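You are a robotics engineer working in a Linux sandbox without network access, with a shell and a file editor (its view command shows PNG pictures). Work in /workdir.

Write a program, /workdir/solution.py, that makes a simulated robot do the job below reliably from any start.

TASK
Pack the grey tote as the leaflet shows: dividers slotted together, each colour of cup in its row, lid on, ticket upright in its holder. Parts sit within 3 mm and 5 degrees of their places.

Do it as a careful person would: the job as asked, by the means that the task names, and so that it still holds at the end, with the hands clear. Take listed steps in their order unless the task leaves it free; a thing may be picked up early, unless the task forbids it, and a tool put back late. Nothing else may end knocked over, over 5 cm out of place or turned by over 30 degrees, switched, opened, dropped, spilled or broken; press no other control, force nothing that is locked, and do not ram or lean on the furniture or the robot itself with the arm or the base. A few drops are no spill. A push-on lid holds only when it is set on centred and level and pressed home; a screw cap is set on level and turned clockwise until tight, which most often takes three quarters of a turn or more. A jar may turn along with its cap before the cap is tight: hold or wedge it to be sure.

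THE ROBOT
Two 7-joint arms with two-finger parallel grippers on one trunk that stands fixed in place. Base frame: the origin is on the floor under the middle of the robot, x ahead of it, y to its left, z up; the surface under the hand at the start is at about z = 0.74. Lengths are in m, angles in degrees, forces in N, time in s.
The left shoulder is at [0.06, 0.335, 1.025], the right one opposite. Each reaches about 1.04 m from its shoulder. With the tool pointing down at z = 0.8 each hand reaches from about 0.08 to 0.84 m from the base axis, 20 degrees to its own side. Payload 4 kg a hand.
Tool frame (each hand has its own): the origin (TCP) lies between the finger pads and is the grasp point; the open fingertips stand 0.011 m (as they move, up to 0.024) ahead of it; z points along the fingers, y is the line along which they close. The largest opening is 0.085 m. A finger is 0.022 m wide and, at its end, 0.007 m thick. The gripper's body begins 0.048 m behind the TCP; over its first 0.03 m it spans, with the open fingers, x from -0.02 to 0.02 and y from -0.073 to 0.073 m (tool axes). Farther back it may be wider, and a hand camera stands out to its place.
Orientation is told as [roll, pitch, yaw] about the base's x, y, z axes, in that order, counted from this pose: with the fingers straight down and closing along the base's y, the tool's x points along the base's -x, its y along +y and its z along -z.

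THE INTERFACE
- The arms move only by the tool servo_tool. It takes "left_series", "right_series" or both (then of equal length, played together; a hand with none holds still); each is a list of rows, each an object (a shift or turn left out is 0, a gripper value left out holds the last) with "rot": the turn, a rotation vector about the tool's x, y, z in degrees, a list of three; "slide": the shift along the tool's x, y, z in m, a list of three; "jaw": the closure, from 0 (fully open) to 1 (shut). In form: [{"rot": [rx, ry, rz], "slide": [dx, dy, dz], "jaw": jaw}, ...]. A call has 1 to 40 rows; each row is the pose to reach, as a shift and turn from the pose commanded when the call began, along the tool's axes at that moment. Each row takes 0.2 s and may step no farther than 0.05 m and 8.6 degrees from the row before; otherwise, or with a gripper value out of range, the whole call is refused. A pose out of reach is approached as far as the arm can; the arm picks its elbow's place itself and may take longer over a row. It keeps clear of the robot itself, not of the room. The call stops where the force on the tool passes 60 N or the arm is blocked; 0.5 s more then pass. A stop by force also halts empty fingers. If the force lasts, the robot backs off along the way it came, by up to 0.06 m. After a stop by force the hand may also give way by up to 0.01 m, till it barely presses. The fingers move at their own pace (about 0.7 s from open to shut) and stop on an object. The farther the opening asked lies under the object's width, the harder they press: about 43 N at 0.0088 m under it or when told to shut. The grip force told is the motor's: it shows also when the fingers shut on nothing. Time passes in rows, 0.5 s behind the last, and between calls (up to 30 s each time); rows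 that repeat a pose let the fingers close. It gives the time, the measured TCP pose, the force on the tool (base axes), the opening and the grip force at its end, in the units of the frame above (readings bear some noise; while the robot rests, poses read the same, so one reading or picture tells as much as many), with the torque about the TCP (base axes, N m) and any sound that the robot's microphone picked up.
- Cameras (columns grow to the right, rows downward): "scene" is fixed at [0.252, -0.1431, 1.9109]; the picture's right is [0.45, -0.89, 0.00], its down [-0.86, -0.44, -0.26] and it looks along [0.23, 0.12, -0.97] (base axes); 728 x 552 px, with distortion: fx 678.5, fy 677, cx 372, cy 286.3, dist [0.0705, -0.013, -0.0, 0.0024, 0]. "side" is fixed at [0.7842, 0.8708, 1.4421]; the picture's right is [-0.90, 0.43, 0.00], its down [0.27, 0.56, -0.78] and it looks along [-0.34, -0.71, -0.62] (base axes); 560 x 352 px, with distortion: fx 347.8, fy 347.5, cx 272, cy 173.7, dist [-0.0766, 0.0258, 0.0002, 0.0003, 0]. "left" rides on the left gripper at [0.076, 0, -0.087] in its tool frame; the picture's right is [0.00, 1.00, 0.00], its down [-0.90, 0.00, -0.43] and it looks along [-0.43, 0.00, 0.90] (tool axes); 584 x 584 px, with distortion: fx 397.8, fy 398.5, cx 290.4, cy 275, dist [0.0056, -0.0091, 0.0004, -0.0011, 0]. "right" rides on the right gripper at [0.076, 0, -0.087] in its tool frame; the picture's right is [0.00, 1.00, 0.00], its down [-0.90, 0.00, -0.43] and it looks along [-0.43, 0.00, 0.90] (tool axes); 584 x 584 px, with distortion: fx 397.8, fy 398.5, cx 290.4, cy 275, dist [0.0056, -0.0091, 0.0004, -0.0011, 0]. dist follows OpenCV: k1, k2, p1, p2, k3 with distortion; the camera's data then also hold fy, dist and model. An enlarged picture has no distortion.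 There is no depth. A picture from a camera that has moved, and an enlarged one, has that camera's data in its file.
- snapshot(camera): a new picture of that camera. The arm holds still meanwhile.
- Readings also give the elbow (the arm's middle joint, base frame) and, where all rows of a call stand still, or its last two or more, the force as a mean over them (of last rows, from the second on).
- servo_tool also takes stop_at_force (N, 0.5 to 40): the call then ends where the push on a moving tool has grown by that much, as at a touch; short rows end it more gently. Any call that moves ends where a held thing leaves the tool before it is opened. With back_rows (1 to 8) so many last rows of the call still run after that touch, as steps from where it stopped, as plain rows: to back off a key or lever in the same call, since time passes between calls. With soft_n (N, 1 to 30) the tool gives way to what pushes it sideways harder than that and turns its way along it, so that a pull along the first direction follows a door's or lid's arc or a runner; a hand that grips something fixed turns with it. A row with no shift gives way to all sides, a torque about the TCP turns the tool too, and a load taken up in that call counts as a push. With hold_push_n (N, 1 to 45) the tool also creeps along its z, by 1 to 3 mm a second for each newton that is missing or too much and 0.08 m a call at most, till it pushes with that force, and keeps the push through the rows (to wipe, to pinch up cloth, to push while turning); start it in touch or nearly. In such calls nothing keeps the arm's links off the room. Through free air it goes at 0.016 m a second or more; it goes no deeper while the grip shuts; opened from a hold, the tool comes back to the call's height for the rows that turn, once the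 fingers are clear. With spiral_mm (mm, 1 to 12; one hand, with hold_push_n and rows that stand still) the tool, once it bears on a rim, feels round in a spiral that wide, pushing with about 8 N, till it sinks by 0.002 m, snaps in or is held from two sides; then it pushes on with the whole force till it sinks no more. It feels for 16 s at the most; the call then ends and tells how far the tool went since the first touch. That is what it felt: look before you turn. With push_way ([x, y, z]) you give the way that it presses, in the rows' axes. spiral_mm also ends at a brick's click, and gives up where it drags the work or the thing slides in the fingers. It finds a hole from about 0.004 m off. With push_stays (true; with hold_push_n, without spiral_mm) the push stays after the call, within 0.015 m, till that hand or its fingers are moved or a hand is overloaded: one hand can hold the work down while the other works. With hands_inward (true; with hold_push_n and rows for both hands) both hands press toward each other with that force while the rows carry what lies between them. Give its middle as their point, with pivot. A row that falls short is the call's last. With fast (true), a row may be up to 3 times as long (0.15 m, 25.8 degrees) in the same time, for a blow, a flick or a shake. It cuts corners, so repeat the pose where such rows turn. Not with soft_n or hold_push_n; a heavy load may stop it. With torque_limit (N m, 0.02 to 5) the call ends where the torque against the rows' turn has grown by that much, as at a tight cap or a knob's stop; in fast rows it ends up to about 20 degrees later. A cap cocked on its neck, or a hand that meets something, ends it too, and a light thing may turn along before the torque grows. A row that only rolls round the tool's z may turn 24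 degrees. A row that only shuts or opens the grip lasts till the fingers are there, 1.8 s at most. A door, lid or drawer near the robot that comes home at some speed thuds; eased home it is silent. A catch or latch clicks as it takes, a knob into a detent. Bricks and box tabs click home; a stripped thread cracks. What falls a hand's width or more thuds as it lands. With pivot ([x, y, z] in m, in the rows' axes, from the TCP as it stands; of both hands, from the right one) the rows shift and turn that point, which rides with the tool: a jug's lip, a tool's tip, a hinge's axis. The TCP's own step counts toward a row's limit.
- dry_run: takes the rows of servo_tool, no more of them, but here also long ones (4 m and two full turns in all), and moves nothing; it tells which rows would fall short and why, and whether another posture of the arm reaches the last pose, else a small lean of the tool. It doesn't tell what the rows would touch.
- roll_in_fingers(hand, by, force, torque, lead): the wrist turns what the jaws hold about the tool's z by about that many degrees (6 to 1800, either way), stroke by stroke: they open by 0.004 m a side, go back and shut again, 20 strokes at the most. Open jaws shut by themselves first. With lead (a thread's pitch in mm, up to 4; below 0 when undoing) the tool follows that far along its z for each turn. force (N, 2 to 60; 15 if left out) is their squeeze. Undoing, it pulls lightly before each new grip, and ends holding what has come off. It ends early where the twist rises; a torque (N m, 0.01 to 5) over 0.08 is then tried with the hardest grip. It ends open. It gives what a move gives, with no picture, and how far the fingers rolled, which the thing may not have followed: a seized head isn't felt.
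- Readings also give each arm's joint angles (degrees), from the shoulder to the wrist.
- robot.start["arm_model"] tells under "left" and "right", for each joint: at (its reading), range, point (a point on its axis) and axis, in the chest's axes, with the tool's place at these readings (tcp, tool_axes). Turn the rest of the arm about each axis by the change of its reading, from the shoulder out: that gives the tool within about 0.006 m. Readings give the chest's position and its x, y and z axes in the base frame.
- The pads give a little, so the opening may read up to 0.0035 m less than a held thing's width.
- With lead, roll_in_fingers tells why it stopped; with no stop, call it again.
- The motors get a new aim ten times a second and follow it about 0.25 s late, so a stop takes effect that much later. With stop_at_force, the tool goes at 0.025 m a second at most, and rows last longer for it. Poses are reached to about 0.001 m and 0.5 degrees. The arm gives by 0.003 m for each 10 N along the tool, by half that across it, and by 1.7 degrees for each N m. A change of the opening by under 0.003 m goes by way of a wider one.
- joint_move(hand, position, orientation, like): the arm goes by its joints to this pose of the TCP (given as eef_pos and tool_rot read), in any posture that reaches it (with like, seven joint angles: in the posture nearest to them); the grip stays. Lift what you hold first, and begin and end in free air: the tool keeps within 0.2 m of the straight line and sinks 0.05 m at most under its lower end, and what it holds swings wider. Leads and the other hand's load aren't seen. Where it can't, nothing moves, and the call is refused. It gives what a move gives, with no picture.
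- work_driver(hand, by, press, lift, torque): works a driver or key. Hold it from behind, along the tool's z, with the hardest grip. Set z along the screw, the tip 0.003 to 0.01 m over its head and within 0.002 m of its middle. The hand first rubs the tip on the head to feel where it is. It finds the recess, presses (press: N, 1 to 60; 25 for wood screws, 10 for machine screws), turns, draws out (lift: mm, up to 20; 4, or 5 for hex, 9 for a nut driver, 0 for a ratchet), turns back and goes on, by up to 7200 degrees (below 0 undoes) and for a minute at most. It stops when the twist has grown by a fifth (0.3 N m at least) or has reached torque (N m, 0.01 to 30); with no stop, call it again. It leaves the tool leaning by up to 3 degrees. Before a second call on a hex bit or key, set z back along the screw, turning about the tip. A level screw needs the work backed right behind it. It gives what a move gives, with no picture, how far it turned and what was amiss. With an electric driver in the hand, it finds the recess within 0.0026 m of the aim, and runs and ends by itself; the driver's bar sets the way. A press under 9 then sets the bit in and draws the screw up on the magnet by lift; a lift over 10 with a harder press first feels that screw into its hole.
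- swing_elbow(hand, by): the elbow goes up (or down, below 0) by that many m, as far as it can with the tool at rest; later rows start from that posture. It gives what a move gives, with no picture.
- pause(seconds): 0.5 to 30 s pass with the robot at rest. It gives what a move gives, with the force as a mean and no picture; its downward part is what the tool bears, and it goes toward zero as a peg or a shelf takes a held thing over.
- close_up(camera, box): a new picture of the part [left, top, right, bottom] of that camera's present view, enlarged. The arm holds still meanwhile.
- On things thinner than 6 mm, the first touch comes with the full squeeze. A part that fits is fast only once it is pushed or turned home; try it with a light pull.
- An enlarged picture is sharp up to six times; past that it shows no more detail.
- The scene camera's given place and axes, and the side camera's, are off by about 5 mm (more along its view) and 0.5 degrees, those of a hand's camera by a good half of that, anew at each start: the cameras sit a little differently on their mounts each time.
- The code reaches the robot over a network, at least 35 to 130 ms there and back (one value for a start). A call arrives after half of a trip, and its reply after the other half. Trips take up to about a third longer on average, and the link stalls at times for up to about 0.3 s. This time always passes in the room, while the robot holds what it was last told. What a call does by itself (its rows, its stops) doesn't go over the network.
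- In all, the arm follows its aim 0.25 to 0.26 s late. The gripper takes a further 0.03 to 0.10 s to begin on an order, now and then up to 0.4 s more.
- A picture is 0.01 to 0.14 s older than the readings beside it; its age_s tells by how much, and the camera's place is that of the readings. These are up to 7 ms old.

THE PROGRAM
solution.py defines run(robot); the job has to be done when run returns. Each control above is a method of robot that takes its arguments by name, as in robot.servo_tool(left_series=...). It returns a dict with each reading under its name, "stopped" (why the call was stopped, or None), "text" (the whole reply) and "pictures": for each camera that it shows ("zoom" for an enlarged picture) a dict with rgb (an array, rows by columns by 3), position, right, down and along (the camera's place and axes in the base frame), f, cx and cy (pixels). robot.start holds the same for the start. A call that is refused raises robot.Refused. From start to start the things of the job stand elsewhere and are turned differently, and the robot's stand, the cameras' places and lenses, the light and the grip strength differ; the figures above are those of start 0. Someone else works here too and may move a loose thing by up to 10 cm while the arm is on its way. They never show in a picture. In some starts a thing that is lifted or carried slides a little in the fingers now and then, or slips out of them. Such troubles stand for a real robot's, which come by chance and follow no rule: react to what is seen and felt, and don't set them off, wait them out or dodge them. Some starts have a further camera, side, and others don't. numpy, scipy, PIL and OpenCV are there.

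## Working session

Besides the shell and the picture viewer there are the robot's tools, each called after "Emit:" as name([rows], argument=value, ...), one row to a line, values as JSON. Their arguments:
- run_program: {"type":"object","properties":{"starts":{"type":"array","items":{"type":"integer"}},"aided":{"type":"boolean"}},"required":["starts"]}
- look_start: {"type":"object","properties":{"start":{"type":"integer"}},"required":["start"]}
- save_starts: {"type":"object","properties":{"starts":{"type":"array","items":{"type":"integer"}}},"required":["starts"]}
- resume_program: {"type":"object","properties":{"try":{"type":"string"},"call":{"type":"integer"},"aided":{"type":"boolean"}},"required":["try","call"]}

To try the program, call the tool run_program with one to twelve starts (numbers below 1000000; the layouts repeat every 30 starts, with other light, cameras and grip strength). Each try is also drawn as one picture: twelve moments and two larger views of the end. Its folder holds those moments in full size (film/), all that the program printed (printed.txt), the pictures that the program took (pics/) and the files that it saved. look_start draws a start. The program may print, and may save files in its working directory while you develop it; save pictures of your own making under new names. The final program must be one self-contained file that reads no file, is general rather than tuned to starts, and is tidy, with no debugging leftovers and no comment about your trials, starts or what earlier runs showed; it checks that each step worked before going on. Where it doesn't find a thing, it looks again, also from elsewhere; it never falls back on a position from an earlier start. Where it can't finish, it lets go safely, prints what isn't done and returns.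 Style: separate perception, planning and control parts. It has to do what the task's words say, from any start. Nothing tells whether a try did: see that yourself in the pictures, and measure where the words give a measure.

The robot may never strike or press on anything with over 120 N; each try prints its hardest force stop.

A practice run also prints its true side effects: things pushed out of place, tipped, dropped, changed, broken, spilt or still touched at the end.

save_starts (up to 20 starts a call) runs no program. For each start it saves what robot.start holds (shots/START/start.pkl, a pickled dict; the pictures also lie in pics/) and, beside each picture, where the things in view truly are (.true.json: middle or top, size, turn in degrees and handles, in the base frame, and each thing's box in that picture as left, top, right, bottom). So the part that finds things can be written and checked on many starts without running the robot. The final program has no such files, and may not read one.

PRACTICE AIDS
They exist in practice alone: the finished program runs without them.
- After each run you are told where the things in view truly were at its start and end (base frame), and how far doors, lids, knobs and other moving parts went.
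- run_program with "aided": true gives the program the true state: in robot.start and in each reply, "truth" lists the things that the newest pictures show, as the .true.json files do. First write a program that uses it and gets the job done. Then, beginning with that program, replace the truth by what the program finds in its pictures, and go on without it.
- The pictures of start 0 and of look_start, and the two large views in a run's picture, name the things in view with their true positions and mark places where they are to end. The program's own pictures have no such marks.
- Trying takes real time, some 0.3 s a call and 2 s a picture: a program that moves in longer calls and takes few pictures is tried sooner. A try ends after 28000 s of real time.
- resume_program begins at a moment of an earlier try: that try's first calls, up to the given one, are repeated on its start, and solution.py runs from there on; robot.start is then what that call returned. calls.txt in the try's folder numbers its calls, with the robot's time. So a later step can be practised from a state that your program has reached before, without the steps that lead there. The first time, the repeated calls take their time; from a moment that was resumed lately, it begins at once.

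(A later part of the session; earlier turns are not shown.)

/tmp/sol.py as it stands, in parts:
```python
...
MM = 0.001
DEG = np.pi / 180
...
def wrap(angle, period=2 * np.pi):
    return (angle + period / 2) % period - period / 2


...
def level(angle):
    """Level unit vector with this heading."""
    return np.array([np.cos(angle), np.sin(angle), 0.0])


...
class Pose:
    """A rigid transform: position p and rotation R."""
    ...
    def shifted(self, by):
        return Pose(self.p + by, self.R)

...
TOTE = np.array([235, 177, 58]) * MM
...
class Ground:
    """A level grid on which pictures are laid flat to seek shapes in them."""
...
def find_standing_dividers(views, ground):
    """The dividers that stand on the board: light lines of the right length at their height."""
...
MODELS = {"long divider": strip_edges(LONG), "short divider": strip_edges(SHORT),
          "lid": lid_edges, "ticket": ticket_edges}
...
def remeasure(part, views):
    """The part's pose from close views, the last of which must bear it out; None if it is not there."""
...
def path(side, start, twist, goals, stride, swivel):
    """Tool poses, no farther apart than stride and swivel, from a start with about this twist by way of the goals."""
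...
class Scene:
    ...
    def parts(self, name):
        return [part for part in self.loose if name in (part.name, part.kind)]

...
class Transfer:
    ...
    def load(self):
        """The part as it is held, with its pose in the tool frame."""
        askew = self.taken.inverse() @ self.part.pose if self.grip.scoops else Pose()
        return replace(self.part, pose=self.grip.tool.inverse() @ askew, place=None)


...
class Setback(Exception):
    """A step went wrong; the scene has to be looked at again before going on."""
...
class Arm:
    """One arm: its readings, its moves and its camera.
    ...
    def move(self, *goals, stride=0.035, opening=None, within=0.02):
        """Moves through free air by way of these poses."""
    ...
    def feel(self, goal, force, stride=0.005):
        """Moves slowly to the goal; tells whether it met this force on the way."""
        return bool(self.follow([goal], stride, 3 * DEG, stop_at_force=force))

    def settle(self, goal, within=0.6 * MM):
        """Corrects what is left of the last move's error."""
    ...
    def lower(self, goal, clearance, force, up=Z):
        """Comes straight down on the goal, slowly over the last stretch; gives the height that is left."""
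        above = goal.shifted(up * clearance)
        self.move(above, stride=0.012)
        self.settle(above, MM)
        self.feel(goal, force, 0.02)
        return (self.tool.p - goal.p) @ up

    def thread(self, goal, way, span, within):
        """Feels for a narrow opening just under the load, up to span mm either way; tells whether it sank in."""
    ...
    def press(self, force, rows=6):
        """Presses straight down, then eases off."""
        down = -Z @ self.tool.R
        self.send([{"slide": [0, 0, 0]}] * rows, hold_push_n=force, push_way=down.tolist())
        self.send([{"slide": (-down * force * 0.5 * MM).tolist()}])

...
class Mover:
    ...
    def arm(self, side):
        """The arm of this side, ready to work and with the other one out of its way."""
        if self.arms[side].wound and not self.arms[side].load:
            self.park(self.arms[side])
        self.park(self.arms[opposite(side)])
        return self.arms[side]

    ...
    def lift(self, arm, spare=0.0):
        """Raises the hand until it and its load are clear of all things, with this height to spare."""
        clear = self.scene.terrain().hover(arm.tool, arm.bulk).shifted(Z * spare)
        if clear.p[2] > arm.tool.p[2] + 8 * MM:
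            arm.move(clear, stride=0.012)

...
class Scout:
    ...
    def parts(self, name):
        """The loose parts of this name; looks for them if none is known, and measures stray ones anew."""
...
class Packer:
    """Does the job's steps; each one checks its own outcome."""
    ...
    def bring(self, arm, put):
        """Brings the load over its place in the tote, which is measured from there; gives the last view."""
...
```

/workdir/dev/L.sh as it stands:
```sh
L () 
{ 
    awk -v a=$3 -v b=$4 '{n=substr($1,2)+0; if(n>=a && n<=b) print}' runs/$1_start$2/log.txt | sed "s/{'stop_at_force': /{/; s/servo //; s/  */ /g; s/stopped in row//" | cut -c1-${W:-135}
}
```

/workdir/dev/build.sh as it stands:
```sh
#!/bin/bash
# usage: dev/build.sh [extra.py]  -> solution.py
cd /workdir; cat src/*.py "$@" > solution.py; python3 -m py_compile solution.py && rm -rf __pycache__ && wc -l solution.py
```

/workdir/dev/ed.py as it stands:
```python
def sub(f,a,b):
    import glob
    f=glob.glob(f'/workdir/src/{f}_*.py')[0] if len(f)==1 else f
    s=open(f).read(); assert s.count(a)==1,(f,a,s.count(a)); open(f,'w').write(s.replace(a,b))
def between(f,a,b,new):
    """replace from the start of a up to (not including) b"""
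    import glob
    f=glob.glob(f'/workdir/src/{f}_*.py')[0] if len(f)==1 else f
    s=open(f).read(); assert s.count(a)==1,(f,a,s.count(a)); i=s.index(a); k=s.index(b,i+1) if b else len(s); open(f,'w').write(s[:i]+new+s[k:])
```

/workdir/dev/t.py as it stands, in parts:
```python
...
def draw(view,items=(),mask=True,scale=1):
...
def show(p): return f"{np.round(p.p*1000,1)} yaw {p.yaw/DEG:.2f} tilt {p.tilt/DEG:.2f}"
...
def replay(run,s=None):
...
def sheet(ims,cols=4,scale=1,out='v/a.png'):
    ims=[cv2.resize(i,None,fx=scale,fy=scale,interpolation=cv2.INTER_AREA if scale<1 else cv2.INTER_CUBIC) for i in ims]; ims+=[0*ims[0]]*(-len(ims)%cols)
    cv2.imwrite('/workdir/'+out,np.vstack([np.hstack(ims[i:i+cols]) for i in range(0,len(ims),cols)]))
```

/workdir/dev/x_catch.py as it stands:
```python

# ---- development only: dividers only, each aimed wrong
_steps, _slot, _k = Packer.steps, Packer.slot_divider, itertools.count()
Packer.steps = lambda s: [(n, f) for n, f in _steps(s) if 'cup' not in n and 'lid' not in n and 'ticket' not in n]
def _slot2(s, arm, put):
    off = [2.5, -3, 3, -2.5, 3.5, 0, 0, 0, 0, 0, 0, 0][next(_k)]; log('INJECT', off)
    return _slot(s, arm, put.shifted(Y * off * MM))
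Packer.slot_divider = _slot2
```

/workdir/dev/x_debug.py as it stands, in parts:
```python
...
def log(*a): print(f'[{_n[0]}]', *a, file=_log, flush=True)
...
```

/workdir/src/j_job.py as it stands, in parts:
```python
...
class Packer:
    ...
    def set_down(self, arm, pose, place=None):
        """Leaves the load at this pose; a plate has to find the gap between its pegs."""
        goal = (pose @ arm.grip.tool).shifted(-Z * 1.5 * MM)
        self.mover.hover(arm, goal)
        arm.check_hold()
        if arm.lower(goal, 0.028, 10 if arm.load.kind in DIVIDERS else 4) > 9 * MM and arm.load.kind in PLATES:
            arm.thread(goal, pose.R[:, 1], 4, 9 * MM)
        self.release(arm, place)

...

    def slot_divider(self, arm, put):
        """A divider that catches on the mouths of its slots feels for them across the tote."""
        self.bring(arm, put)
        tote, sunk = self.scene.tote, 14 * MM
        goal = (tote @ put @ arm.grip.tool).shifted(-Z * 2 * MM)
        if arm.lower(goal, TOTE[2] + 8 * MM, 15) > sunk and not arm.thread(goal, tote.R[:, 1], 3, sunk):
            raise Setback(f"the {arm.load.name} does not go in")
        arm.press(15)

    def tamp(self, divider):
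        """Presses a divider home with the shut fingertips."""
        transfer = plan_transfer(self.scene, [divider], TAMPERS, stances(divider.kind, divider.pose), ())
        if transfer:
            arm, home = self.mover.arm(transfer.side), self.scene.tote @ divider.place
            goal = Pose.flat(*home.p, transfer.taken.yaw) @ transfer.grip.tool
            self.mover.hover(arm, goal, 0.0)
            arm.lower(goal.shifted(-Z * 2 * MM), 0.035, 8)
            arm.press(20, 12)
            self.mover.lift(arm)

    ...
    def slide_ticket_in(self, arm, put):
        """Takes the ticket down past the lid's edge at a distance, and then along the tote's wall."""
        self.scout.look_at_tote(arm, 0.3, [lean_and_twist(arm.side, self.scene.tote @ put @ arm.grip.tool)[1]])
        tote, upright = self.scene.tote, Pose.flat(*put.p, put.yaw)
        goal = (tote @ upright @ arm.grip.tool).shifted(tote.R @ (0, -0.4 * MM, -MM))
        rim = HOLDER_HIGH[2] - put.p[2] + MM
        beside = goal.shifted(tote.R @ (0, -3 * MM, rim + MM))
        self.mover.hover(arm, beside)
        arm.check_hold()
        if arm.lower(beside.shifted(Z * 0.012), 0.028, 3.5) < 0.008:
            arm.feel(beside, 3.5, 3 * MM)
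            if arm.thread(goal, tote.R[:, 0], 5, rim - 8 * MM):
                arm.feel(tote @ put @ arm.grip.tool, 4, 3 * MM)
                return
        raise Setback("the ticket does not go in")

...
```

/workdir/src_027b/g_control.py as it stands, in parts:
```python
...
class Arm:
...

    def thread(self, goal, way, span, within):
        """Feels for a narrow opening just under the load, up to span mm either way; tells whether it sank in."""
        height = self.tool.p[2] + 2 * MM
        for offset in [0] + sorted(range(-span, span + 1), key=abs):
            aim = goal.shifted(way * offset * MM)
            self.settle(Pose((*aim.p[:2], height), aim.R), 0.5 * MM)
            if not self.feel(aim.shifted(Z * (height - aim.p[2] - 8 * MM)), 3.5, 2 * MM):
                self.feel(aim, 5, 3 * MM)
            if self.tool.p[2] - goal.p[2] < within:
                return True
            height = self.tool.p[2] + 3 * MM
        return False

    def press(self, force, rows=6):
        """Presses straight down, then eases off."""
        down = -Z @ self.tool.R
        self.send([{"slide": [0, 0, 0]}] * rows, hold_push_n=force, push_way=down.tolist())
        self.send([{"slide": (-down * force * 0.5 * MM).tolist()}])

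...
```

View /workdir/runs/028_start197/film.png

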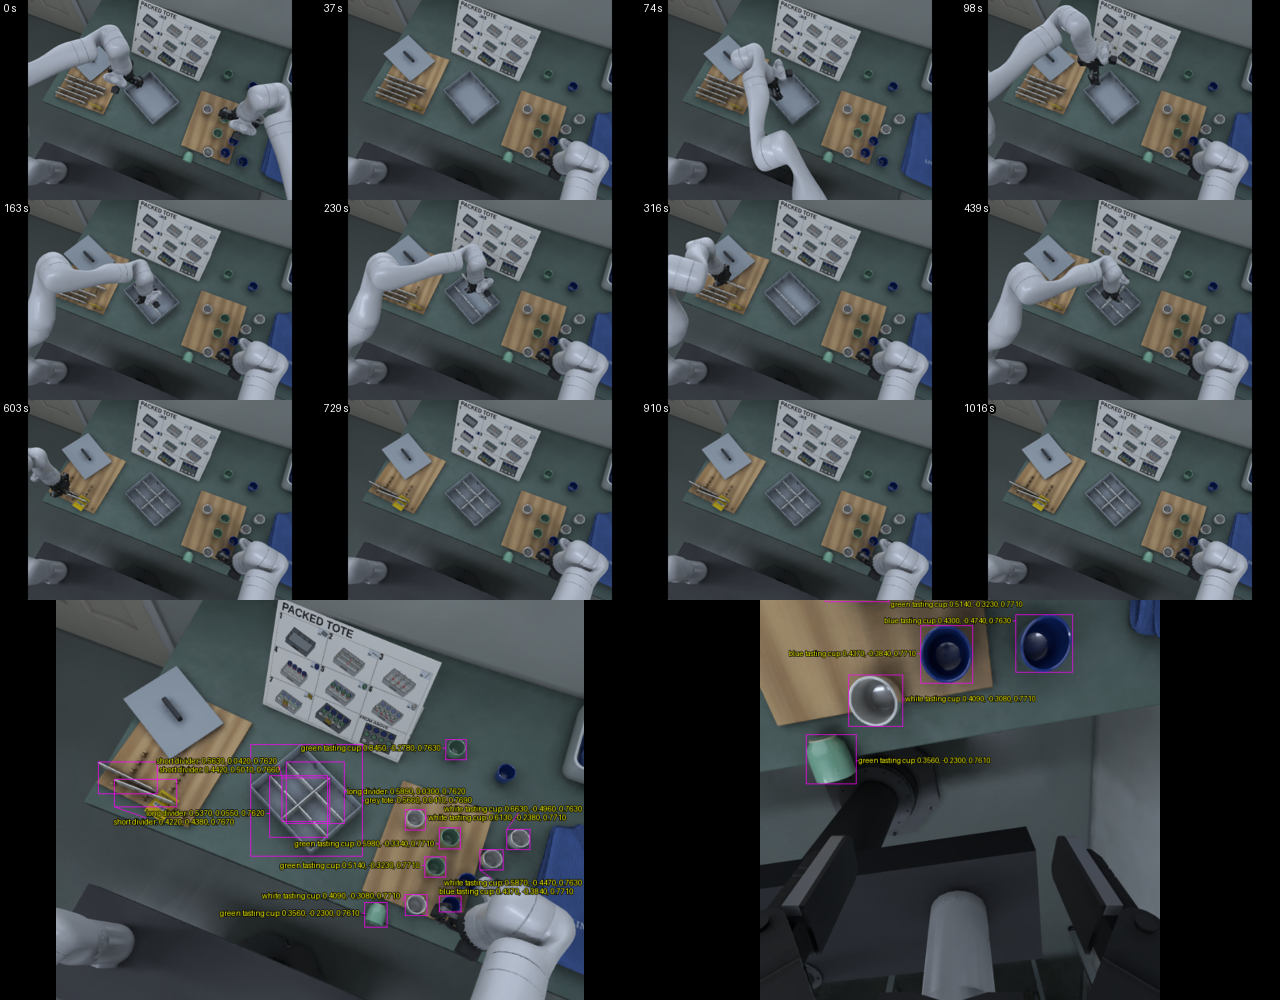

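```bash
cd /workdir && . dev/L.sh; W=100 L 028 197 292 352 | sed 's/ J \[.*//' | cut -c1-90; ls runs/028_start197/film
```

```text
[292] l 1 [563.4 43.3 845.6] w2.9 el9 F [-0.3 0.3 -0.5]
[293] l 1 [564. 42.6 844.8] w2.9 el9 F [-0.5 -0.4 -0.1]
[294] l 1 [564.3 42.5 844.1] w2.9 el8 F [ 0.8 -0.1 0.1]
[295] l 1 [564.2 42.6 844. ] w2.9 el8 F [1. 0.7 0.3]
[296] l 1 [564. 42.8 844. ] w2.9 el8 F [-0.2 -0.2 -0.1]
[297] l 4 {15} [566.5 40.6 809.4] w2.9 el8 F [-1.3 0.8 0.7]
[297] LOWER left 30.9
[298] l 1 [564.6 43.1 811.5] w2.9 el8 F [ 0.5 -0.1 -0.5]
[299] l 1 [564.4 43. 811.6] w2.9 el7 F [-0.2 -0.1 0. ]
[300] l 1 [564.3 43. 811.6] w2.9 el7 F [ 0.9 -0.6 -0.3]
[301] l 1 [564.6 42.9 811.7] w2.9 el7 F [ 0.1 0.6 -0.7]
[302] l 1 [564.1 42.9 811.3] w2.9 el7 F [-0.6 -0.4 0.7]
[303] l 1 [563.5 43.5 811.2] w2.9 el8 F [ 0.6 0.5 -0.1]
[304] l 4 {3.5} [564. 42.6 807. ] w2.9 el8 F [0. 0.5 0. ]
[305] l 1 [564.3 43.2 809.6] w2.9 el7 F [-0.9 0.7 0.2]
[306] l 1 [564.5 42.8 810.4] w2.9 el7 F [ 0.1 -0.3 0.2]
[307] l 1 [564.5 43. 809.4] w2.9 el8 F [-0.1 0.3 -0.3]
[308] l 1 [564.6 43. 809.4] w2.9 el8 F [-0.5 -0.3 0.3]
[309] l 4 {3.5} [564.6 42.8 807. ] w2.9 el8 F [-0.9 -0.4 1.7]
[310] l 1 [564.4 42.9 809. ] w2.9 el7 F [-0.1 -0.3 0.5]
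[311] l 1 [564.5 42.8 810.3] w2.9 el7 F [ 0.1 0.1 -0.6]
[312] l 1 [564.4 42.8 810.2] w2.9 el7 F [ 0.5 0.3 -0.3]
[313] l 1 [565.2 43. 810.3] w2.9 el7 F [-0.6 -0.2 -0.2]
[314] l 1 [565.7 42.3 809.1] w2.9 el8 F [-1.1 1.3 0. ]
[315] l 1 [564.7 42.1 809.6] w2.9 el8 F [-0.6 0.7 -0.3]
[316] l 4 {3.5} [565.5 42.3 807. ] w2.9 el8 F [ 0.2 -0.2 1. ]
[317] l 1 [563.7 43.9 809.3] w2.9 el8 F [ 0.5 0.4 -0.1]
[318] l 1 [563.7 43.8 810.1] w2.9 el8 F [-0.4 0.9 -0.5]
[319] l 1 [562.9 43.3 810.3] w2.9 el7 F [-0.3 -0.7 -0.3]
[320] l 5 {3.5} [562.9 43. 806.2] w2.9 el8 F [0. 0.2 0.6]
[321] l 1 [566.3 42.6 809.2] w2.9 el8 F [-0.8 0.2 -0.2]
[322] l 1 [565.5 42.7 808.2] w2.9 el8 F [-0.1 0. -1.2]
[323] l 1 [566.3 42. 808.8] w2.9 el8 F [-0.6 0.8 0.3]
[324] l 1 [566.3 42.1 808.9] w2.9 el8 F [-0.1 -0.2 -0.7]
[325] l 1 [566.3 41.9 809.3] w2.9 el9 F [ 0.1 0.2 -0.5]
[326] l 5 {3.5} [566.1 41.8 807. ] w2.9 el8 F [-0.9 0.8 0.8]
[327] l 2 [562.7 44.1 810. ] w2.9 el8 F [ 0.8 -0.4 0.1]
[328] l 5 {3.5} [562.6 43.2 806.1] w2.9 el8 F [-0.7 -0.1 1.2]
[329] l 2 [566.7 42.5 809. ] w2.9 el8 F [-0.7 -0.1 0.2]
[330] l 1 [567. 41.6 809.1] w2.9 el7 F [-1. 0.4 -0.1]
[331] l 5 {3.5} [566.8 41.6 807. ] w2.9 el8 F [-0.2 -0.7 0. ]
[332] l 2 [561.9 45.1 810.3] w2.9 el7 F [ 0.6 -0.4 0.1]
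[333] l 1 [561.8 44.9 809.9] w2.9 el7 F [ 1.5 -0.7 -0.4]
[334] l 1 [560.8 44.4 809.7] w2.9 el8 F [-0.6 0.8 0.3]
[335] l 1 [560.8 44.1 809.9] w2.9 el7 F [0.6 0.7 0.4]
[336] l 1 [560.7 44.1 809.8] w2.9 el7 F [ 0. -0.5 -0.1]
[337] l 1 [561.9 44.7 809.8] w2.9 el8 F [0.7 0. 0.7]
[338] l 4 {3.5} [562.3 44.3 806.5] w2.9 el7 F [-0.2 0. 1.8]
[338] THREAD False left 28.0
[338] REGROUP the short divider does not go in
[339] l 9 [561.3 44.4 907.1] w2.9 el8 F [ 0.2 -0.4 0.4]
[340] l 16 [421.1 415.9 868.7] w2.9 el8 F [ 1.2 -1.9 5.7]
[341] l 1 [412.2 438.4 866.2] w2.9 el9 F [ 0. -3.2 6.7]
[342] l 5 [414.1 439.2 814.8] w2.9 el9 F [ 0.7 -2.4 10.1]
[343] l 1 [414.2 439. 813.9] w2.9 el10 F [ 0.2 -4.4 12.9]
[344] l 1 [413.7 439.4 813.4] w2.9 el9 F [-0.2 -3.9 10.3]
[345] l 1 [414. 439.3 812.4] w2.9 el9 F [ 0.1 -3.2 10.9]
[346] l 1 [413.9 439.3 811.8] w2.9 el9 F [ 1.5 -3.4 10.7]
[347] l 1 [413.8 439.5 811.5] w2.9 el9 F [ 0.9 -2.5 10.4]
[348] l 1 [414.2 439.6 810.5] w2.9 el9 F [ 1.1 -3.1 9.3]
[349] l 2 {10} [411.7 440. 797.5] w2.9 el9 F [-0.6 -0.3 -0.2]
[349] LOWER left 14.5
[350] l 1 [413.1 438.2 799.8] w2.9 el9 F [-0.5 0.1 0.4]
[351] l 1 [413.2 438.6 799.4] w2.9 el9 F [-0.2 0. 0.7]
[352] l 1 [414.2 438.8 799.4] w2.9 el9 F [ 0.2 1.8 -0.7]
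00_0s.png
01_37s.png
02_74s.png
03_98s.png
04_163s.png
05_230s.png
06_316s.png
07_439s.png
08_603s.png
09_729s.png
10_910s.png
11_1016s.png
```

```bash
cd /workdir && cat > dev/x_probe.py <<'E'

# ---- development only: map the capture range of the slots
_steps, _slot, _k = Packer.steps, Packer.slot_divider, itertools.count()
Packer.steps = lambda s: [(n, f) for n, f in _steps(s) if 'cup' not in n and 'lid' not in n and 'ticket' not in n][:5]
_read = Arm.read
def _read2(s, reply):
    _read(s, reply); s.moment = np.array(reply[s.side + '_moment'])
Arm.read = _read2
def _slot2(s, arm, put):
    k = next(_k)
    offs = {0: [(0, 0), (0, 1), (0, -1), (0, 2), (0, -2), (0, 3), (0, -3), (0, 4), (2, 0), (-3, 0)], 1: [],
            2: [(0, 0), (0, 1), (0, -1), (0, 2), (0, -2), (0, 3), (0, -3), (1, 0), (-1, 0), (2, 0), (-2, 0), (3, 0), (-3, 0)]}[k]
    for dx, dy in offs:
        s.bring(arm, put); tote = s.scene.tote
        true = (tote @ put @ arm.grip.tool); goal = true.shifted(tote.R @ (dx * MM, dy * MM, 0))
        a = arm.lower(goal.shifted(Z * 0.040), 0.024, 3)
        arm.settle(goal.shifted(Z * 0.040), 0.5 * MM)
        e0 = tote.R.T @ (arm.tool.p - true.p) * 1000
        trace = []
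        for h in (33, 26, 19, 3):
            hit = arm.feel(goal.shifted(Z * h * MM), 2.5, 2 * MM)
            e = tote.R.T @ (arm.tool.p - true.p) * 1000
            trace.append(f'{e} y{wrap(arm.tool.yaw-true.yaw)/DEG:.1f} F{tote.R.T @ arm.force} M{tote.R.T @ arm.moment * 10}' + (' HIT' if hit else ''))
            if hit: break
        log('PROBE', arm.load.kind, dx, dy, f'a{a*1000:.0f}', e0, ' | '.join(trace))
        s.mover.lift(arm)
    return _slot(s, arm, put)
Packer.slot_divider = _slot2
E
dev/build.sh dev/x_debug.py dev/x_probe.py
```

```text
2623 solution.py
```

Emit:
run_program(starts=[197])

```text
start 197: the program crashed; ended at 785 s after 625 calls; force stops 0; side effects: tote long is still touched; picture: runs/029_start197/film.png
truly, at the start (base frame, m): grey tote middle [0.573, 0.054, 0.769], turned 62.0 degrees; long divider middle [0.492, 0.406, 0.766], turned -89.0 degrees; long divider middle [0.518, 0.407, 0.766], turned -89.0 degrees; short divider middle [0.412, 0.443, 0.766], turned -89.0 degrees; short divider middle [0.438, 0.443, 0.766], turned -89.0 degrees; short divider middle [0.465, 0.406, 0.766], turned -89.0 degrees; white tasting cup middle [0.409, -0.308, 0.771], turned 159.0 degrees; white tasting cup middle [0.587, -0.447, 0.763], turned -24.0 degrees; white tasting cup middle [0.613, -0.238, 0.771], turned 165.0 degrees; white tasting cup middle [0.663, -0.496, 0.763], turned -7.0 degrees; green tasting cup middle [0.356, -0.23, 0.761], turned 88.0 degrees; green tasting cup middle [0.514, -0.323, 0.771], turned -99.0 degrees; green tasting cup middle [0.845, -0.278, 0.763], turned 101.0 degrees; green tasting cup middle [0.598, -0.334, 0.771], turned -24.0 degrees; blue tasting cup middle [0.437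, -0.384, 0.771], turned -90.0 degrees; blue tasting cup middle [0.43, -0.474, 0.763], turned 115.0 degrees
truly, at the end (base frame, m): grey tote middle [0.566, 0.043, 0.769], turned 62.0 degrees; long divider middle [0.492, 0.407, 0.848], turned -89.0 degrees; long divider middle [0.519, 0.404, 0.766], turned -89.0 degrees; short divider middle [0.412, 0.44, 0.766], turned -89.0 degrees; short divider middle [0.438, 0.44, 0.766], turned -89.0 degrees; short divider middle [0.465, 0.404, 0.766], turned -89.0 degrees; white tasting cup middle [0.409, -0.308, 0.771], turned 159.0 degrees; white tasting cup middle [0.587, -0.447, 0.763], turned -24.0 degrees; white tasting cup middle [0.613, -0.238, 0.771], turned 165.0 degrees; white tasting cup middle [0.663, -0.496, 0.763], turned -7.0 degrees; green tasting cup middle [0.356, -0.23, 0.761], turned 88.0 degrees; green tasting cup middle [0.514, -0.323, 0.771], turned -99.0 degrees; green tasting cup middle [0.845, -0.278, 0.763], turned 101.0 degrees; green tasting cup middle [0.598, -0.334, 0.771], turned -24.0 degrees; blue tasting cup middle [0.437, -0.384, 0.771], turned -90.0 degrees; blue tasting cup middle [0.43, -0.474, 0.763], turned 115.0 degrees
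a long divider: the long divider does not go in
a long divider: the long divider does not go in
a long divider: the long divider does not go in
Traceback (most recent call last):
  File "solution.py", line 2593, in run
    try: _run(_Robot(robot))
         ~~~~^^^^^^^^^^^^^^^
  File "solution.py", line 2521, in run
    while steps and packer.attempt(*steps[0]):
                    ~~~~~~~~~~~~~~^^^^^^^^^^^
  File "solution.py", line 2567, in wrapped
    try: r = f(*a, **k)
             ~^^^^^^^^^
  File "solution.py", line 2503, in attempt
    step()
    ~~~~^^
  File "solution.py", line 2238, in pack
    self.fill(name, place, put_in)
    ~~~~~~~~~^^^^^^^^^^^^^^^^^^^^^
  File "solution.py", line 2247, in fill
    put_in(arm, transfer.put)
    ~~~~~~^^^^^^^^^^^^^^^^^^^
  File "solution.py", line 2606, in _slot2
    offs = {0: [(0, 0), (0, 1), (0, -1), (0, 2), (0, -2), (0, 3), (0, -3), (0, 4), (2, 0), (-3, 0)], 1: [],
           ~~~~~~~~~~~~~~~~~~~~~~~~~~~~~~~~~~~~~~~~~~~~~~~~~~~~~~~~~~~~~~~~~~~~~~~~~~~~~~~~~~~~~~~~~~~~~~~~
KeyError: 3
```

```bash
cd /workdir; grep -E "PROBE|TOTE|REGROUP|LOWER left [1-9][0-9]|THREAD" runs/029_start197/log.txt | sed 's/  */ /g; s/\[ /[/g; s/ \]/]/g; s/long divider/L/; s/short divider/S/; s/ tilt 0.0//' | cut -c1-260 | head -60
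```

```text
[69] TOTE [570.3 54.5 740.] yaw 62.4
[75] PROBE L 0 0 a1 [-0.3 -0.3 40.5] [0.1 -0.9 33.2] y0.1 F[0.6 -0.1 0.3] M[0.4 0. 0.7] | [0.7 -0.6 26.7] y0.0 F[0.7 0.1 0.2] M[-0. 0.1 0.4] | [0.1 -0.7 19.] y0.0 F[-0.3 0.2 0.] M[-0.4 -0.1 0.4] | [0.5 0.1 3.5] y0.0 F[0.3 -0.6 0.4] M[-0. 0.2 0.2]
[78] TOTE [569.9 51.8 740.] yaw 62.3
[84] PROBE L 0 1 a-1 [0. 1.3 39.1] [-0.5 0.8 32.8] y0.1 F[0.3 0.1 0.9] M[-0.2 -0.3 0.6] | [-0.7 0.5 26.3] y0.1 F[0.1 0. 0.6] M[-0. 0.4 0.2] | [-0.6 0.6 17.7] y0.1 F[0.4 -0.3 0.3] M[-0.1 -0. 0.4] | [-0.6 0.5 3.5] y0.1 F[-0.6 0.3 -0.4] M[0. -0.2 0.]
[87] TOTE [569.7 51.9 740.] yaw 62.5
[95] PROBE L 0 -1 a1 [0.1 -0.7 40.6] [0.4 -0.2 35.9] y-0.1 F[-0.3 -0. 0.6] M[0.3 0.4 0.6] HIT
[98] TOTE [568.6 49.3 740.] yaw 62.3
[111] PROBE L 0 2 a1 [-0.2 2. 39.5] [0.9 2.4 32.] y-0.1 F[0.4 0.3 0.6] M[-0.5 0.2 0.] | [0.3 2.5 24.7] y-0.0 F[-1. -0.3 0.6] M[-0.3 0.1 0.1] | [-0.1 1.3 19.] y-0.1 F[0.3 0.1 0.4] M[0.2 0. 0.3] | [-0.1 2. 2.6] y-0.1 F[0.2 0.5 -0.8] M[-0.3 -0.3 0.2]
[114] TOTE [567.8 51.9 740.] yaw 62.3
[119] PROBE L 0 -2 a-0 [0.1 -2.3 40.2] [0.2 -2.4 38.4] y0.0 F[0.8 -0. 0.6] M[-0.1 0.3 -0.2] HIT
[122] TOTE [567.6 52. 740.] yaw 62.0
[135] PROBE L 0 3 a-0 [0.8 2.9 39.7] [0.8 3.2 38.7] y0.3 F[0.7 0.4 0.8] M[0.2 -0.9 0.1] HIT
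[138] TOTE [566.1 49.8 740.] yaw 61.9
[147] PROBE L 0 -3 a-0 [-0.1 -3.2 39.8] [0.8 -3.4 38.4] y-0.1 F[0.4 0.2 0.5] M[-0.1 -0. -0.1] HIT
[150] TOTE [564.8 48. 740.] yaw 62.1
[160] PROBE L 0 4 a-1 [0.4 3.8 40.7] [-0. 3.8 39.3] y0.0 F[-0.2 0.6 0.3] M[0. 0.4 0.2] HIT
[163] TOTE [563.5 45.9 740.] yaw 62.3
[178] PROBE L 2 0 a-0 [1.7 -0.1 39.8] [1.4 0.2 32.6] y-0.1 F[-0.2 0.9 0.1] M[-0.1 0.3 0.2] | [1.5 0.4 26.6] y-0.1 F[0.1 -0.3 0.5] M[-0.1 0.3 0.3] | [1.7 0. 18.7] y-0.1 F[0.8 -0.3 0.8] M[0.3 -0.1 -0.1] | [1.3 -0.1 3.] y-0.1 F[-0. -0.4 0.7] M[0. 0.1 -0.2]
[181] TOTE [563.3 45.3 740.] yaw 62.2
[183] LOWER left 14.1
[192] PROBE L -3 0 a14 [-3. -0.6 40.8] [-2.9 -0.2 33.2] y-0.0 F[0.8 -1.1 5.7] M[-0. 5.2 0.6] | [-2.9 -0.6 26.8] y-0.1 F[0.3 -1.1 4.3] M[-0.2 5.2 0.5] | [-2.8 0. 26.5] y-0.2 F[0.4 0.8 -0.3] M[0.2 0.8 -0.4] HIT
[195] TOTE [563.2 44.9 740.] yaw 62.2
[199] LOWER left 27.7
[243] THREAD False left 28.0
[243] REGROUP the L does not go in
[253] LOWER left 10.1
[304] THREAD False left 10.5
[324] TOTE [564.3 44.1 740.] yaw 61.8
[328] LOWER left 27.6
[371] THREAD False left 27.9
[371] REGROUP the L does not go in
[394] TOTE [565.2 44.4 740.] yaw 62.0
[398] LOWER left 13.5
[406] PROBE L 0 0 a14 [-0.4 -0.6 40.2] [-0.3 -0.3 33.3] y-0.1 F[-1.1 -1.4 7.] M[0. -5.4 -1.1] | [0.4 0.5 31.] y-0.1 F[-1.4 0.5 0.6] M[-0. -1.5 0.3] HIT
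[409] TOTE [565.6 45.5 740.] yaw 62.0
[419] PROBE L 0 1 a0 [0.6 1.2 40.] [-0.1 1.9 32.6] y-0.0 F[-0.2 0.1 -0.2] M[-0.4 0. -0.2] | [-0.8 1.4 31.3] y0.4 F[0.3 0.5 -0.2] M[-0. 0.1 -0.1] HIT
[422] TOTE [565.5 45.7 740.] yaw 62.0
[436] PROBE L 0 -1 a1 [0.1 -1.3 39.9] [0.3 -0.8 33.] y-0.0 F[-0.1 -0.6 -0.4] M[-0.1 -0. 0.] | [0.3 -1. 31.2] y-0.0 F[-0.6 -0.8 -0.1] M[0.3 -0.4 -0.2] HIT
[439] TOTE [565.4 45.6 740.] yaw 62.0
[445] PROBE L 0 2 a-1 [0.1 2.2 39.3] [0.2 1.9 33.1] y0.1 F[1. -0.2 0.9] M[0.3 0.1 -0.2] | [0.2 1.9 30.8] y0.1 F[-0.4 0. -0.4] M[-0.2 -0.8 0.] HIT
[448] TOTE [565.6 45.6 740.] yaw 62.0
[463] PROBE L 0 -2 a-2 [-0.1 -2.1 39.7] [0.4 -1.1 33.3] y-0.0 F[0.2 -0.4 0.7] M[0. -0.1 -0.1] | [0.5 -2.5 31.1] y-0.0 F[-0.5 -1.3 0.8] M[0.1 -0.3 0.1] HIT
[466] TOTE [565.8 45.9 740.] yaw 62.0
[471] PROBE L 0 3 a0 [-0.2 3.4 40.6] [-1.4 2.7 32.] y-0.1 F[0.3 -0.2 0.2] M[0.1 0. -0.1] | [-1.4 2.6 30.7] y-0.1 F[0.1 -0. 1.1] M[-0.4 -0.1 0.] HIT
[474] TOTE [565.7 46.1 740.] yaw 62.0
[486] PROBE L 0 -3 a1 [0.4 -2. 40.4] [-0.5 -3.4 32.8] y-0.3 F[-1.2 1.2 -1.] M[-0.1 -0. 0.] | [-0.4 -3.3 31.2] y-0.3 F[-0.8 0.2 0.4] M[-0.5 -0.7 0.] HIT
[489] TOTE [566. 46.3 740.] yaw 62.0
[505] PROBE L 1 0 a-0 [1.1 -0. 40.1] [0.2 0.4 33.] y0.2 F[0. 0.4 -0.6] M[0. 0.1 0.] | [-0.3 0.6 31.3] y0.1 F[0.3 0.5 -0.9] M[0.4 0.1 -0.5] HIT
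[508] TOTE [565.6 46.1 740.] yaw 62.0
[515] PROBE L -1 0 a-0 [-0.9 -0.2 39.8] [-0.4 0.2 33.6] y-0.3 F[-0.1 0. 0.2] M[-0.2 -0.2 -0.1] | [-0.6 0.1 31.1] y-0.3 F[0.2 -0.1 -0.1] M[-0.1 0.5 0.2] HIT
[518] TOTE [565.7 46.2 740.] yaw 62.0
[522] PROBE L 2 0 a1 [1.9 0.4 40.6] [2.1 0.3 34.1] y0.2 F[-0.5 0.1 -0.1] M[-0.1 0.2 0.2] | [1.8 -0.1 31.7] y0.2 F[-1.3 0.7 1.4] M[-0.2 -1. 0.1] HIT
[525] TOTE [565.6 46.2 740.] yaw 62.0
[535] PROBE L -2 0 a0 [-1.5 0.2 39.8] [-1.4 0.2 32.5] y0.1 F[-0.3 -0.3 -0.2] M[0.2 0.1 0.2] | [-1.3 -0.2 30.6] y0.1 F[0. -0.1 -0.8] M[0. 0.6 -0.1] HIT
[538] TOTE [565.8 46.4 740.] yaw 62.0
[543] PROBE L 3 0 a-1 [2.8 0.2 40.2] [2.3 0.7 31.8] y-0.1 F[-0.2 -0.8 -0.4] M[-0.1 0. -0.2] | [2.5 0.4 31.7] y-0.1 F[0.1 0.3 1.1] M[-0.2 -0.5 0.] HIT
[546] TOTE [566.2 46.5 740.] yaw 62.0
[551] PROBE L -3 0 a-0 [-2.8 0.1 39.8] [-3.6 0.5 32.2] y-0.1 F[1.2 0.4 0.1] M[-0. -0.4 0.1] | [-3.5 0.4 30.4] y-0.1 F[-0.9 0.9 0.] M[-0.1 0.8 0.5] HIT
[554] TOTE [565.7 45.8 740.] yaw 62.0
[557] LOWER left 32.9
```

```bash
cd /workdir && . dev/L.sh; (W=120 L 029 197 195 201;  W=120 L 029 197 243 255; W=120 L 029 197 304 330; W=120 L 029 197 371 398) | sed 's/ J \[[^]]*\] L[0-9]*//; s/STOP.*/STOP/' | cut -c1-110
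```

```text
[195] look 32 l fill/_slot2/slot_divider/bring
[195] TOTE [563.2 44.9 740. ] yaw 62.2 tilt 0.0
[196] l 3 [536.7 59.7 845.3] w2.7 el19 F [-0.1 0.5 0.4] 
[197] l 1 [536.9 59.3 844.8] w2.7 el20 F [-0.4 0.1 0.6] 
[198] l 1 [537.4 58.6 844.9] w2.7 el19 F [-0.1 0.4 -0.5] 
[199] l 4 {15} [538. 57.4 806.2] w2.7 el19 F [-0.2 0.1 1.8] STOP
[199] LOWER left 27.7
[200] l 1 [536.1 59.1 807.3] w2.7 el19 F [-0.3 -0.1 -0.2] 
[201] l 1 [536.9 59.3 808.2] w2.7 el19 F [ 0.3 -0.5 0.1] 
[243] l 4 {3.5} [535.5 60.7 806.5] w2.7 el19 F [-0.7 0. 1.4] STOP
[243] THREAD False left 28.0
[243] REGROUP the long divider does not go in
[244] l 9 [534.4 59.4 907.7] w2.7 el21 F [-0.1 -0.1 0.3] 
[245] swing l 0 [534.6 59.4 907.4] w2.7 el15 F [0.5 0.6 0.8] 
[246] l 16 [510.4 243.5 887.1] w2.7 el4 F [-0.3 -1. -0.6] 
[247] l 14 [490.9 403.2 868. ] w2.7 el18 F [-0.3 0.2 -0.9] 
[248] l 5 [491. 403.8 812. ] w2.7 el18 F [0.7 1.1 1. ] 
[249] l 1 [491.4 403.7 812.5] w2.7 el18 F [-0.2 0.8 -0.3] 
[250] l 1 [491.4 403.7 812.5] w2.7 el18 F [-0.8 0.3 0.3] 
[251] l 1 [490.7 404.9 811.1] w2.7 el18 F [-0.2 -0.4 0.3] 
[252] l 1 [491.8 405.3 810.9] w2.7 el18 F [-0.2 0. 0.2] 
[253] l 2 {10} [492.9 406.3 793.3] w2.7 el17 F [-0.9 -0.8 0.7] STOP
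[253] LOWER left 10.1
[254] l 1 [491.7 403.2 795.6] w2.7 el18 F [ 0.1 -0.4 1.1] 
[255] l 1 [491.7 403.9 795.4] w2.7 el18 F [ 0.8 -0.2 0.8] 
[304] l 5 {3.5} [496.7 405.5 793.7] w2.9 el18 F [ 0.4 -0.1 1.2] STOP
[304] THREAD False left 10.5
[305] l 1 [496.7 405.5 793.3] w12.0 el18 F [1.2 0.5 0.1] 
[306] l 6 [497.4 404.3 853.6] w12.0 el18 F [-0.9 0. -0.3] 
[306] TAKE long divider [496.8 405.4 757.2] yaw -89.2 tilt 0.3 left c3.0 x0 free 10 pitch -0
[307] l 14 [444.1 395.5 973.6] w12.0 el3 F [-0.7 0.3 0. ] 
[308] look 33 l pack/fill/take/close_views
[308] MEASURE long divider [491.7 411.5 748.1] yaw -88.5 tilt 0.0 shift [-5.1 6.1 -9.1]
[309] l 14 [490.9 440. 854.1] w8.8 el19 F [-0.6 -0.5 -0.1] 
[310] look 34 l pack/fill/take
[310] MEASURE long divider [492.8 404.8 748.1] yaw -88.9 tilt 0.0 shift [ 1.1 -6.7 -0. ]
[311] l 5 [492.5 404.4 814.9] w8.5 el18 F [ 0.2 0. -0.5] 
[312] l 1 [492.6 404.5 815.3] w8.5 el18 F [0.1 0.3 0.1] 
[313] l 1 [493.1 404.9 814.5] w9.0 el19 F [-0.6 0.4 0. ] 
[314] l 1 [493.1 405. 814.5] w9.0 el19 F [-0.6 -0.4 0.8] 
[315] l 1 [493.2 405. 814.6] w9.0 el19 F [-0.1 0.5 -0.3] 
[316] l 1 [493.1 405. 814.5] w9.0 el19 F [ 0.3 -0.5 0.2] 
[317] l 1 [492.3 404.5 813.6] w9.0 el19 F [ 0. -0.1 1.1] 
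[318] l 1 {6} [491.3 404.8 794.3] w8.5 el18 F [-0.7 0.5 0.5] 
[318] LOWER left -1.3
[319] l 1 [492.5 404.8 795.4] w8.9 el18 F [-0.7 -0.4 -0.4] 
[320] l 1 [492.8 404.4 795.3] w3.6 el18 F [ 0.8 -0.1 1.1] 
[320] GRIP 3.6
[321] l 7 [492.7 404.2 879. ] w2.8 el18 F [ 0. -0.4 -0.3] 
[322] l 16 [508.9 206.7 877.7] w2.8 el2 F [ 0.1 -0.7 -0.9] 
[323] l 14 [523.2 30.8 878.2] w2.8 el15 F [ 0. -0.6 0.1] 
[324] look 35 l fill/_slot2/slot_divider/bring
[324] TOTE [564.3 44.1 740. ] yaw 61.8 tilt 0.0
[325] l 4 [540. 58. 856.1] w2.8 el15 F [-0.7 -0.3 0.3] 
[326] l 1 [539.9 57.8 856.7] w2.8 el15 F [-0.3 -0.3 0.3] 
[327] l 1 [539. 57.5 855.6] w2.8 el15 F [ 0.4 0.1 -0.3] 
[328] l 4 {15} [539.5 57.6 817.1] w2.8 el15 F [-0.4 0.4 1.6] STOP
[328] LOWER left 27.6
[329] l 1 [538. 56.9 819.2] w2.8 el15 F [0.5 0. 0.7] 
[330] l 1 [537.8 57.6 819.1] w2.8 el15 F [-0.1 0.6 1.9] 
[371] l 4 {3.5} [536.2 58.8 817.4] w2.8 el15 F [-0.6 0.3 0.8] STOP
[371] THREAD False left 27.9
[371] REGROUP the long divider does not go in
[372] l 9 [536.4 59.6 917.4] w2.8 el16 F [-0.8 -0.1 0.1] 
[373] l 16 [511. 243.2 896.2] w2.8 el3 F [-0.8 0.3 0.1] 
[374] l 14 [491.1 405.2 877.4] w2.8 el17 F [ 0.3 -0.6 0. ] 
[375] l 5 [491.1 405.7 824.7] w2.8 el16 F [ 0.8 -0.2 5.2] 
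[376] l 1 [491.3 405.9 824. ] w2.8 el17 F [-1.7 1.2 5.9] 
[377] l 1 [492.5 405.7 823.5] w3.3 el17 F [-1.3 2.6 7.1] 
[378] l 1 [492.4 405.6 823.1] w2.8 el17 F [-1.2 1.2 5.5] 
[379] l 1 [492.9 404.8 822.5] w2.8 el17 F [-0.7 1.3 4.3] 
[380] l 2 {10} [493.5 404.3 794.9] w2.8 el16 F [-0.5 1.3 5.3] 
[380] LOWER left 0.8
[381] l 1 [493.3 404.4 794.9] w10.0 el16 F [0.1 0.3 0.2] 
[382] l 6 [492.7 404.4 852.9] w10.0 el17 F [-0.8 0.3 0.4] 
[382] TAKE long divider [493.7 404.4 747.4] yaw -88.8 tilt 0.3 left c3.8 x-25 free 12 pitch -0
[383] l 14 [440. 395. 961.] w10.0 el2 F [-0.9 0.9 0.6] 
[384] look 36 l pack/fill/take/close_views
[384] MEASURE long divider [493.6 406.8 748.2] yaw -88.8 tilt 0.0 shift [-0.2 2.4 0.8]
[385] l 14 [491.6 460.3 852.8] w12.0 el18 F [0. 1.3 0.6] 
[386] look 37 l pack/fill/take
[386] MEASURE long divider [493.5 406.8 748.2] yaw -88.8 tilt 0.0 shift [-0.1 0. 0.1]
[387] l 5 [492.5 431.2 813.4] w12.0 el17 F [0.4 0. 0.5] 
[388] l 2 {6} [492.4 430.8 782.8] w12.0 el17 F [ 0.3 -0.3 0. ] 
[388] LOWER left -1.9
[389] l 1 [492.7 430.7 783.3] w12.0 el17 F [ 0.4 -0.3 0.3] 
[390] l 1 [493.5 431.8 784.3] w12.0 el17 F [ 0.6 -0.6 0.6] 
[391] l 1 [493.2 431.7 784.3] w2.7 el17 F [-0.2 0.1 -0.4] 
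[391] GRIP 2.7
[392] l 7 [492.4 431.5 867.9] w2.7 el17 F [ 0.4 0.5 -0.2] 
[393] l 10 [562.6 105.6 863.5] w2.7 el16 F [0.1 0.4 0.6] 
[394] look 38 l pack/fill/_slot2/bring
[394] TOTE [565.2 44.4 740. ] yaw 62.0 tilt 0.0
[395] l 3 [549.7 80.4 844.2] w2.7 el17 F [-0.8 0.2 -0.4] 
[396] l 1 [549.7 80.6 844.7] w2.7 el16 F [ 0.6 0.4 -0.8] 
[397] l 1 [551.6 80.7 844.5] w2.7 el16 F [ 0.5 -0.1 0. ] 
[398] l 2 {3} [552.4 80.5 834. ] w2.7 el16 F [0.2 0. 0.4] STOP
[398] LOWER left 13.5
```

```bash
cd /workdir/dev && cat > t_end.py <<'E'
from t import *
R=replay('029',197); a,b=R[33],R[34]
ims=[]
for v in (a,b):
    p=[q for q in v.scene.loose if q.kind=='long divider']
    print([show(q.pose) for q in p])
g=a.scene.parts('long divider')[-1]
for views in ([a],[a,b]):
    seen=[show(q.pose) for q in find_standing_dividers(views[:1],Ground(g.pose.p,(.25,.25))) if q.kind=='long divider']; print(seen)
    g.pose=remeasure(g,views); print(show(g.pose))
    for v in (a,b): ims.append(draw(v,[(g.pose,MODELS[g.kind])],False))
sheet([ims[0],ims[3]],2,1)
E
python3 t_end.py
```

```text
['[518.2 405.2 748.1] yaw -88.87 tilt 0.07', '[496.8 405.4 757.2] yaw -89.20 tilt 0.28']
['[518.2 405.2 748.1] yaw -88.87 tilt 0.07', '[491.7 411.5 748.1] yaw -88.51 tilt 0.00']
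['[522.  403.  748.1] yaw -88.66 tilt 0.00', '[491.7 411.5 748.1] yaw -88.52 tilt 0.00']
[491.7 411.5 748.1] yaw -88.51 tilt 0.00
['[522.  403.  748.1] yaw -88.66 tilt 0.00', '[491.9 404.9 748.1] yaw -88.51 tilt 0.00']
[492.8 404.8 748.1] yaw -88.88 tilt 0.00
```

View /workdir/v/a.png

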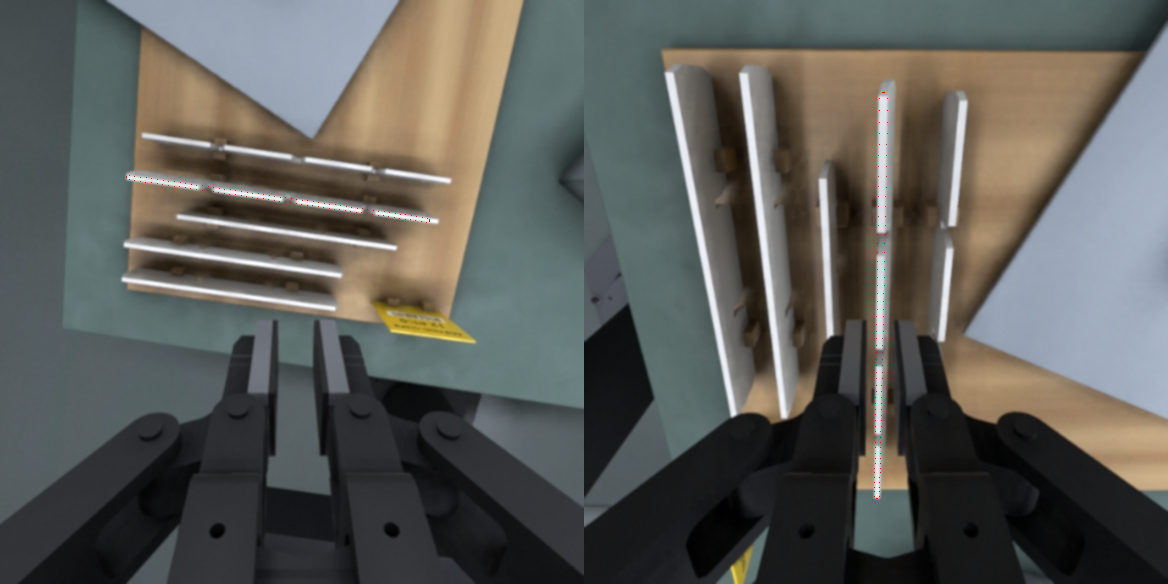

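```bash
cd /workdir && python3 - <<'E'
import sys; sys.path.insert(0,'dev')
from ed import *
between('g','''    def thread(self''','''    def press(self''','''    def thread(self, goal, ways, span, within, mouth=8 * MM, force=3.5):
        """Feels for a narrow opening under the load, up to span mm along these ways; tells whether it sank in.

        Over the depth of the mouth it goes slowly and stops at this force.
        """
        shifts = [sign * step * MM * way for step in range(1, span + 1) for way in ways for sign in (-1, 1)]
        height = self.tool.p[2] + 2 * MM
        for aim in [goal, goal] + [goal.shifted(shift) for shift in shifts]:
            self.settle(Pose((*aim.p[:2], height), aim.R), 0.5 * MM)
            if not self.feel(Pose((*aim.p[:2], height - mouth), aim.R), force, 2 * MM):
                self.feel(aim, 5, 3 * MM)
            if self.tool.p[2] - goal.p[2] < within:
                return True
            height = self.tool.p[2] + 3 * MM
        return False

''')
between('j','''    def slot_divider(self, arm, put):''','''    def tamp(self, divider):''','''    def slot_divider(self, arm, put):
        """A divider that catches by one end soon turns in the fingers, so it feels its way in lightly."""
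        self.bring(arm, put)
        tote = self.scene.tote
        goal = (tote @ put @ arm.grip.tool).shifted(-Z * 2 * MM)
        arm.move(goal.shifted(Z * (TOTE[2] + 2 * MM)), stride=0.012)
        if not arm.thread(goal, (tote.R[:, 1], tote.R[:, 0]), 3, 22 * MM, 0.032, 2.5):
            raise Setback(f"the {arm.load.name} does not go in")
        arm.press(15)

''')
sub('j','''            arm.thread(goal, pose.R[:, 1], 4, 9 * MM)
''','''            if not arm.thread(goal, [pose.R[:, 1]], 4, 9 * MM):
                arm.load.stray = True
''')
sub('j','arm.thread(goal, tote.R[:, 0], 5, rim - 8 * MM)','arm.thread(goal, [tote.R[:, 0]], 5, rim - 8 * MM)')
sub('dev/x_catch.py','''    off = [2.5, -3, 3, -2.5, 3.5, 0, 0, 0, 0, 0, 0, 0][next(_k)]; log('INJECT', off)
    return _slot(s, arm, put.shifted(Y * off * MM))''','''    k = next(_k); rng = np.random.default_rng([int(arm.robot.start['left_eef_pos'][0] * 1e4), k])
    off = level(rng.uniform(0, 6.28)) * rng.uniform(2, 3.2) * (k < 6); log('INJECT', off)
    return _slot(s, arm, put.shifted(off * MM))''')
E
grep -n -A10 "def set_down" src/j_job.py; dev/build.sh dev/x_debug.py dev/x_catch.py
```

```text
411:    def set_down(self, arm, pose, place=None):
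412-        """Leaves the load at this pose; a plate has to find the gap between its pegs."""
413-        goal = (pose @ arm.grip.tool).shifted(-Z * 1.5 * MM)
414-        self.mover.hover(arm, goal)
415-        arm.check_hold()
416-        if arm.lower(goal, 0.028, 10 if arm.load.kind in DIVIDERS else 4) > 9 * MM and arm.load.kind in PLATES:
417-            if not arm.thread(goal, [pose.R[:, 1]], 4, 9 * MM):
418-                arm.load.stray = True
419-        self.release(arm, place)
420-
421-    def bring(self, arm, put):
2609 solution.py
```

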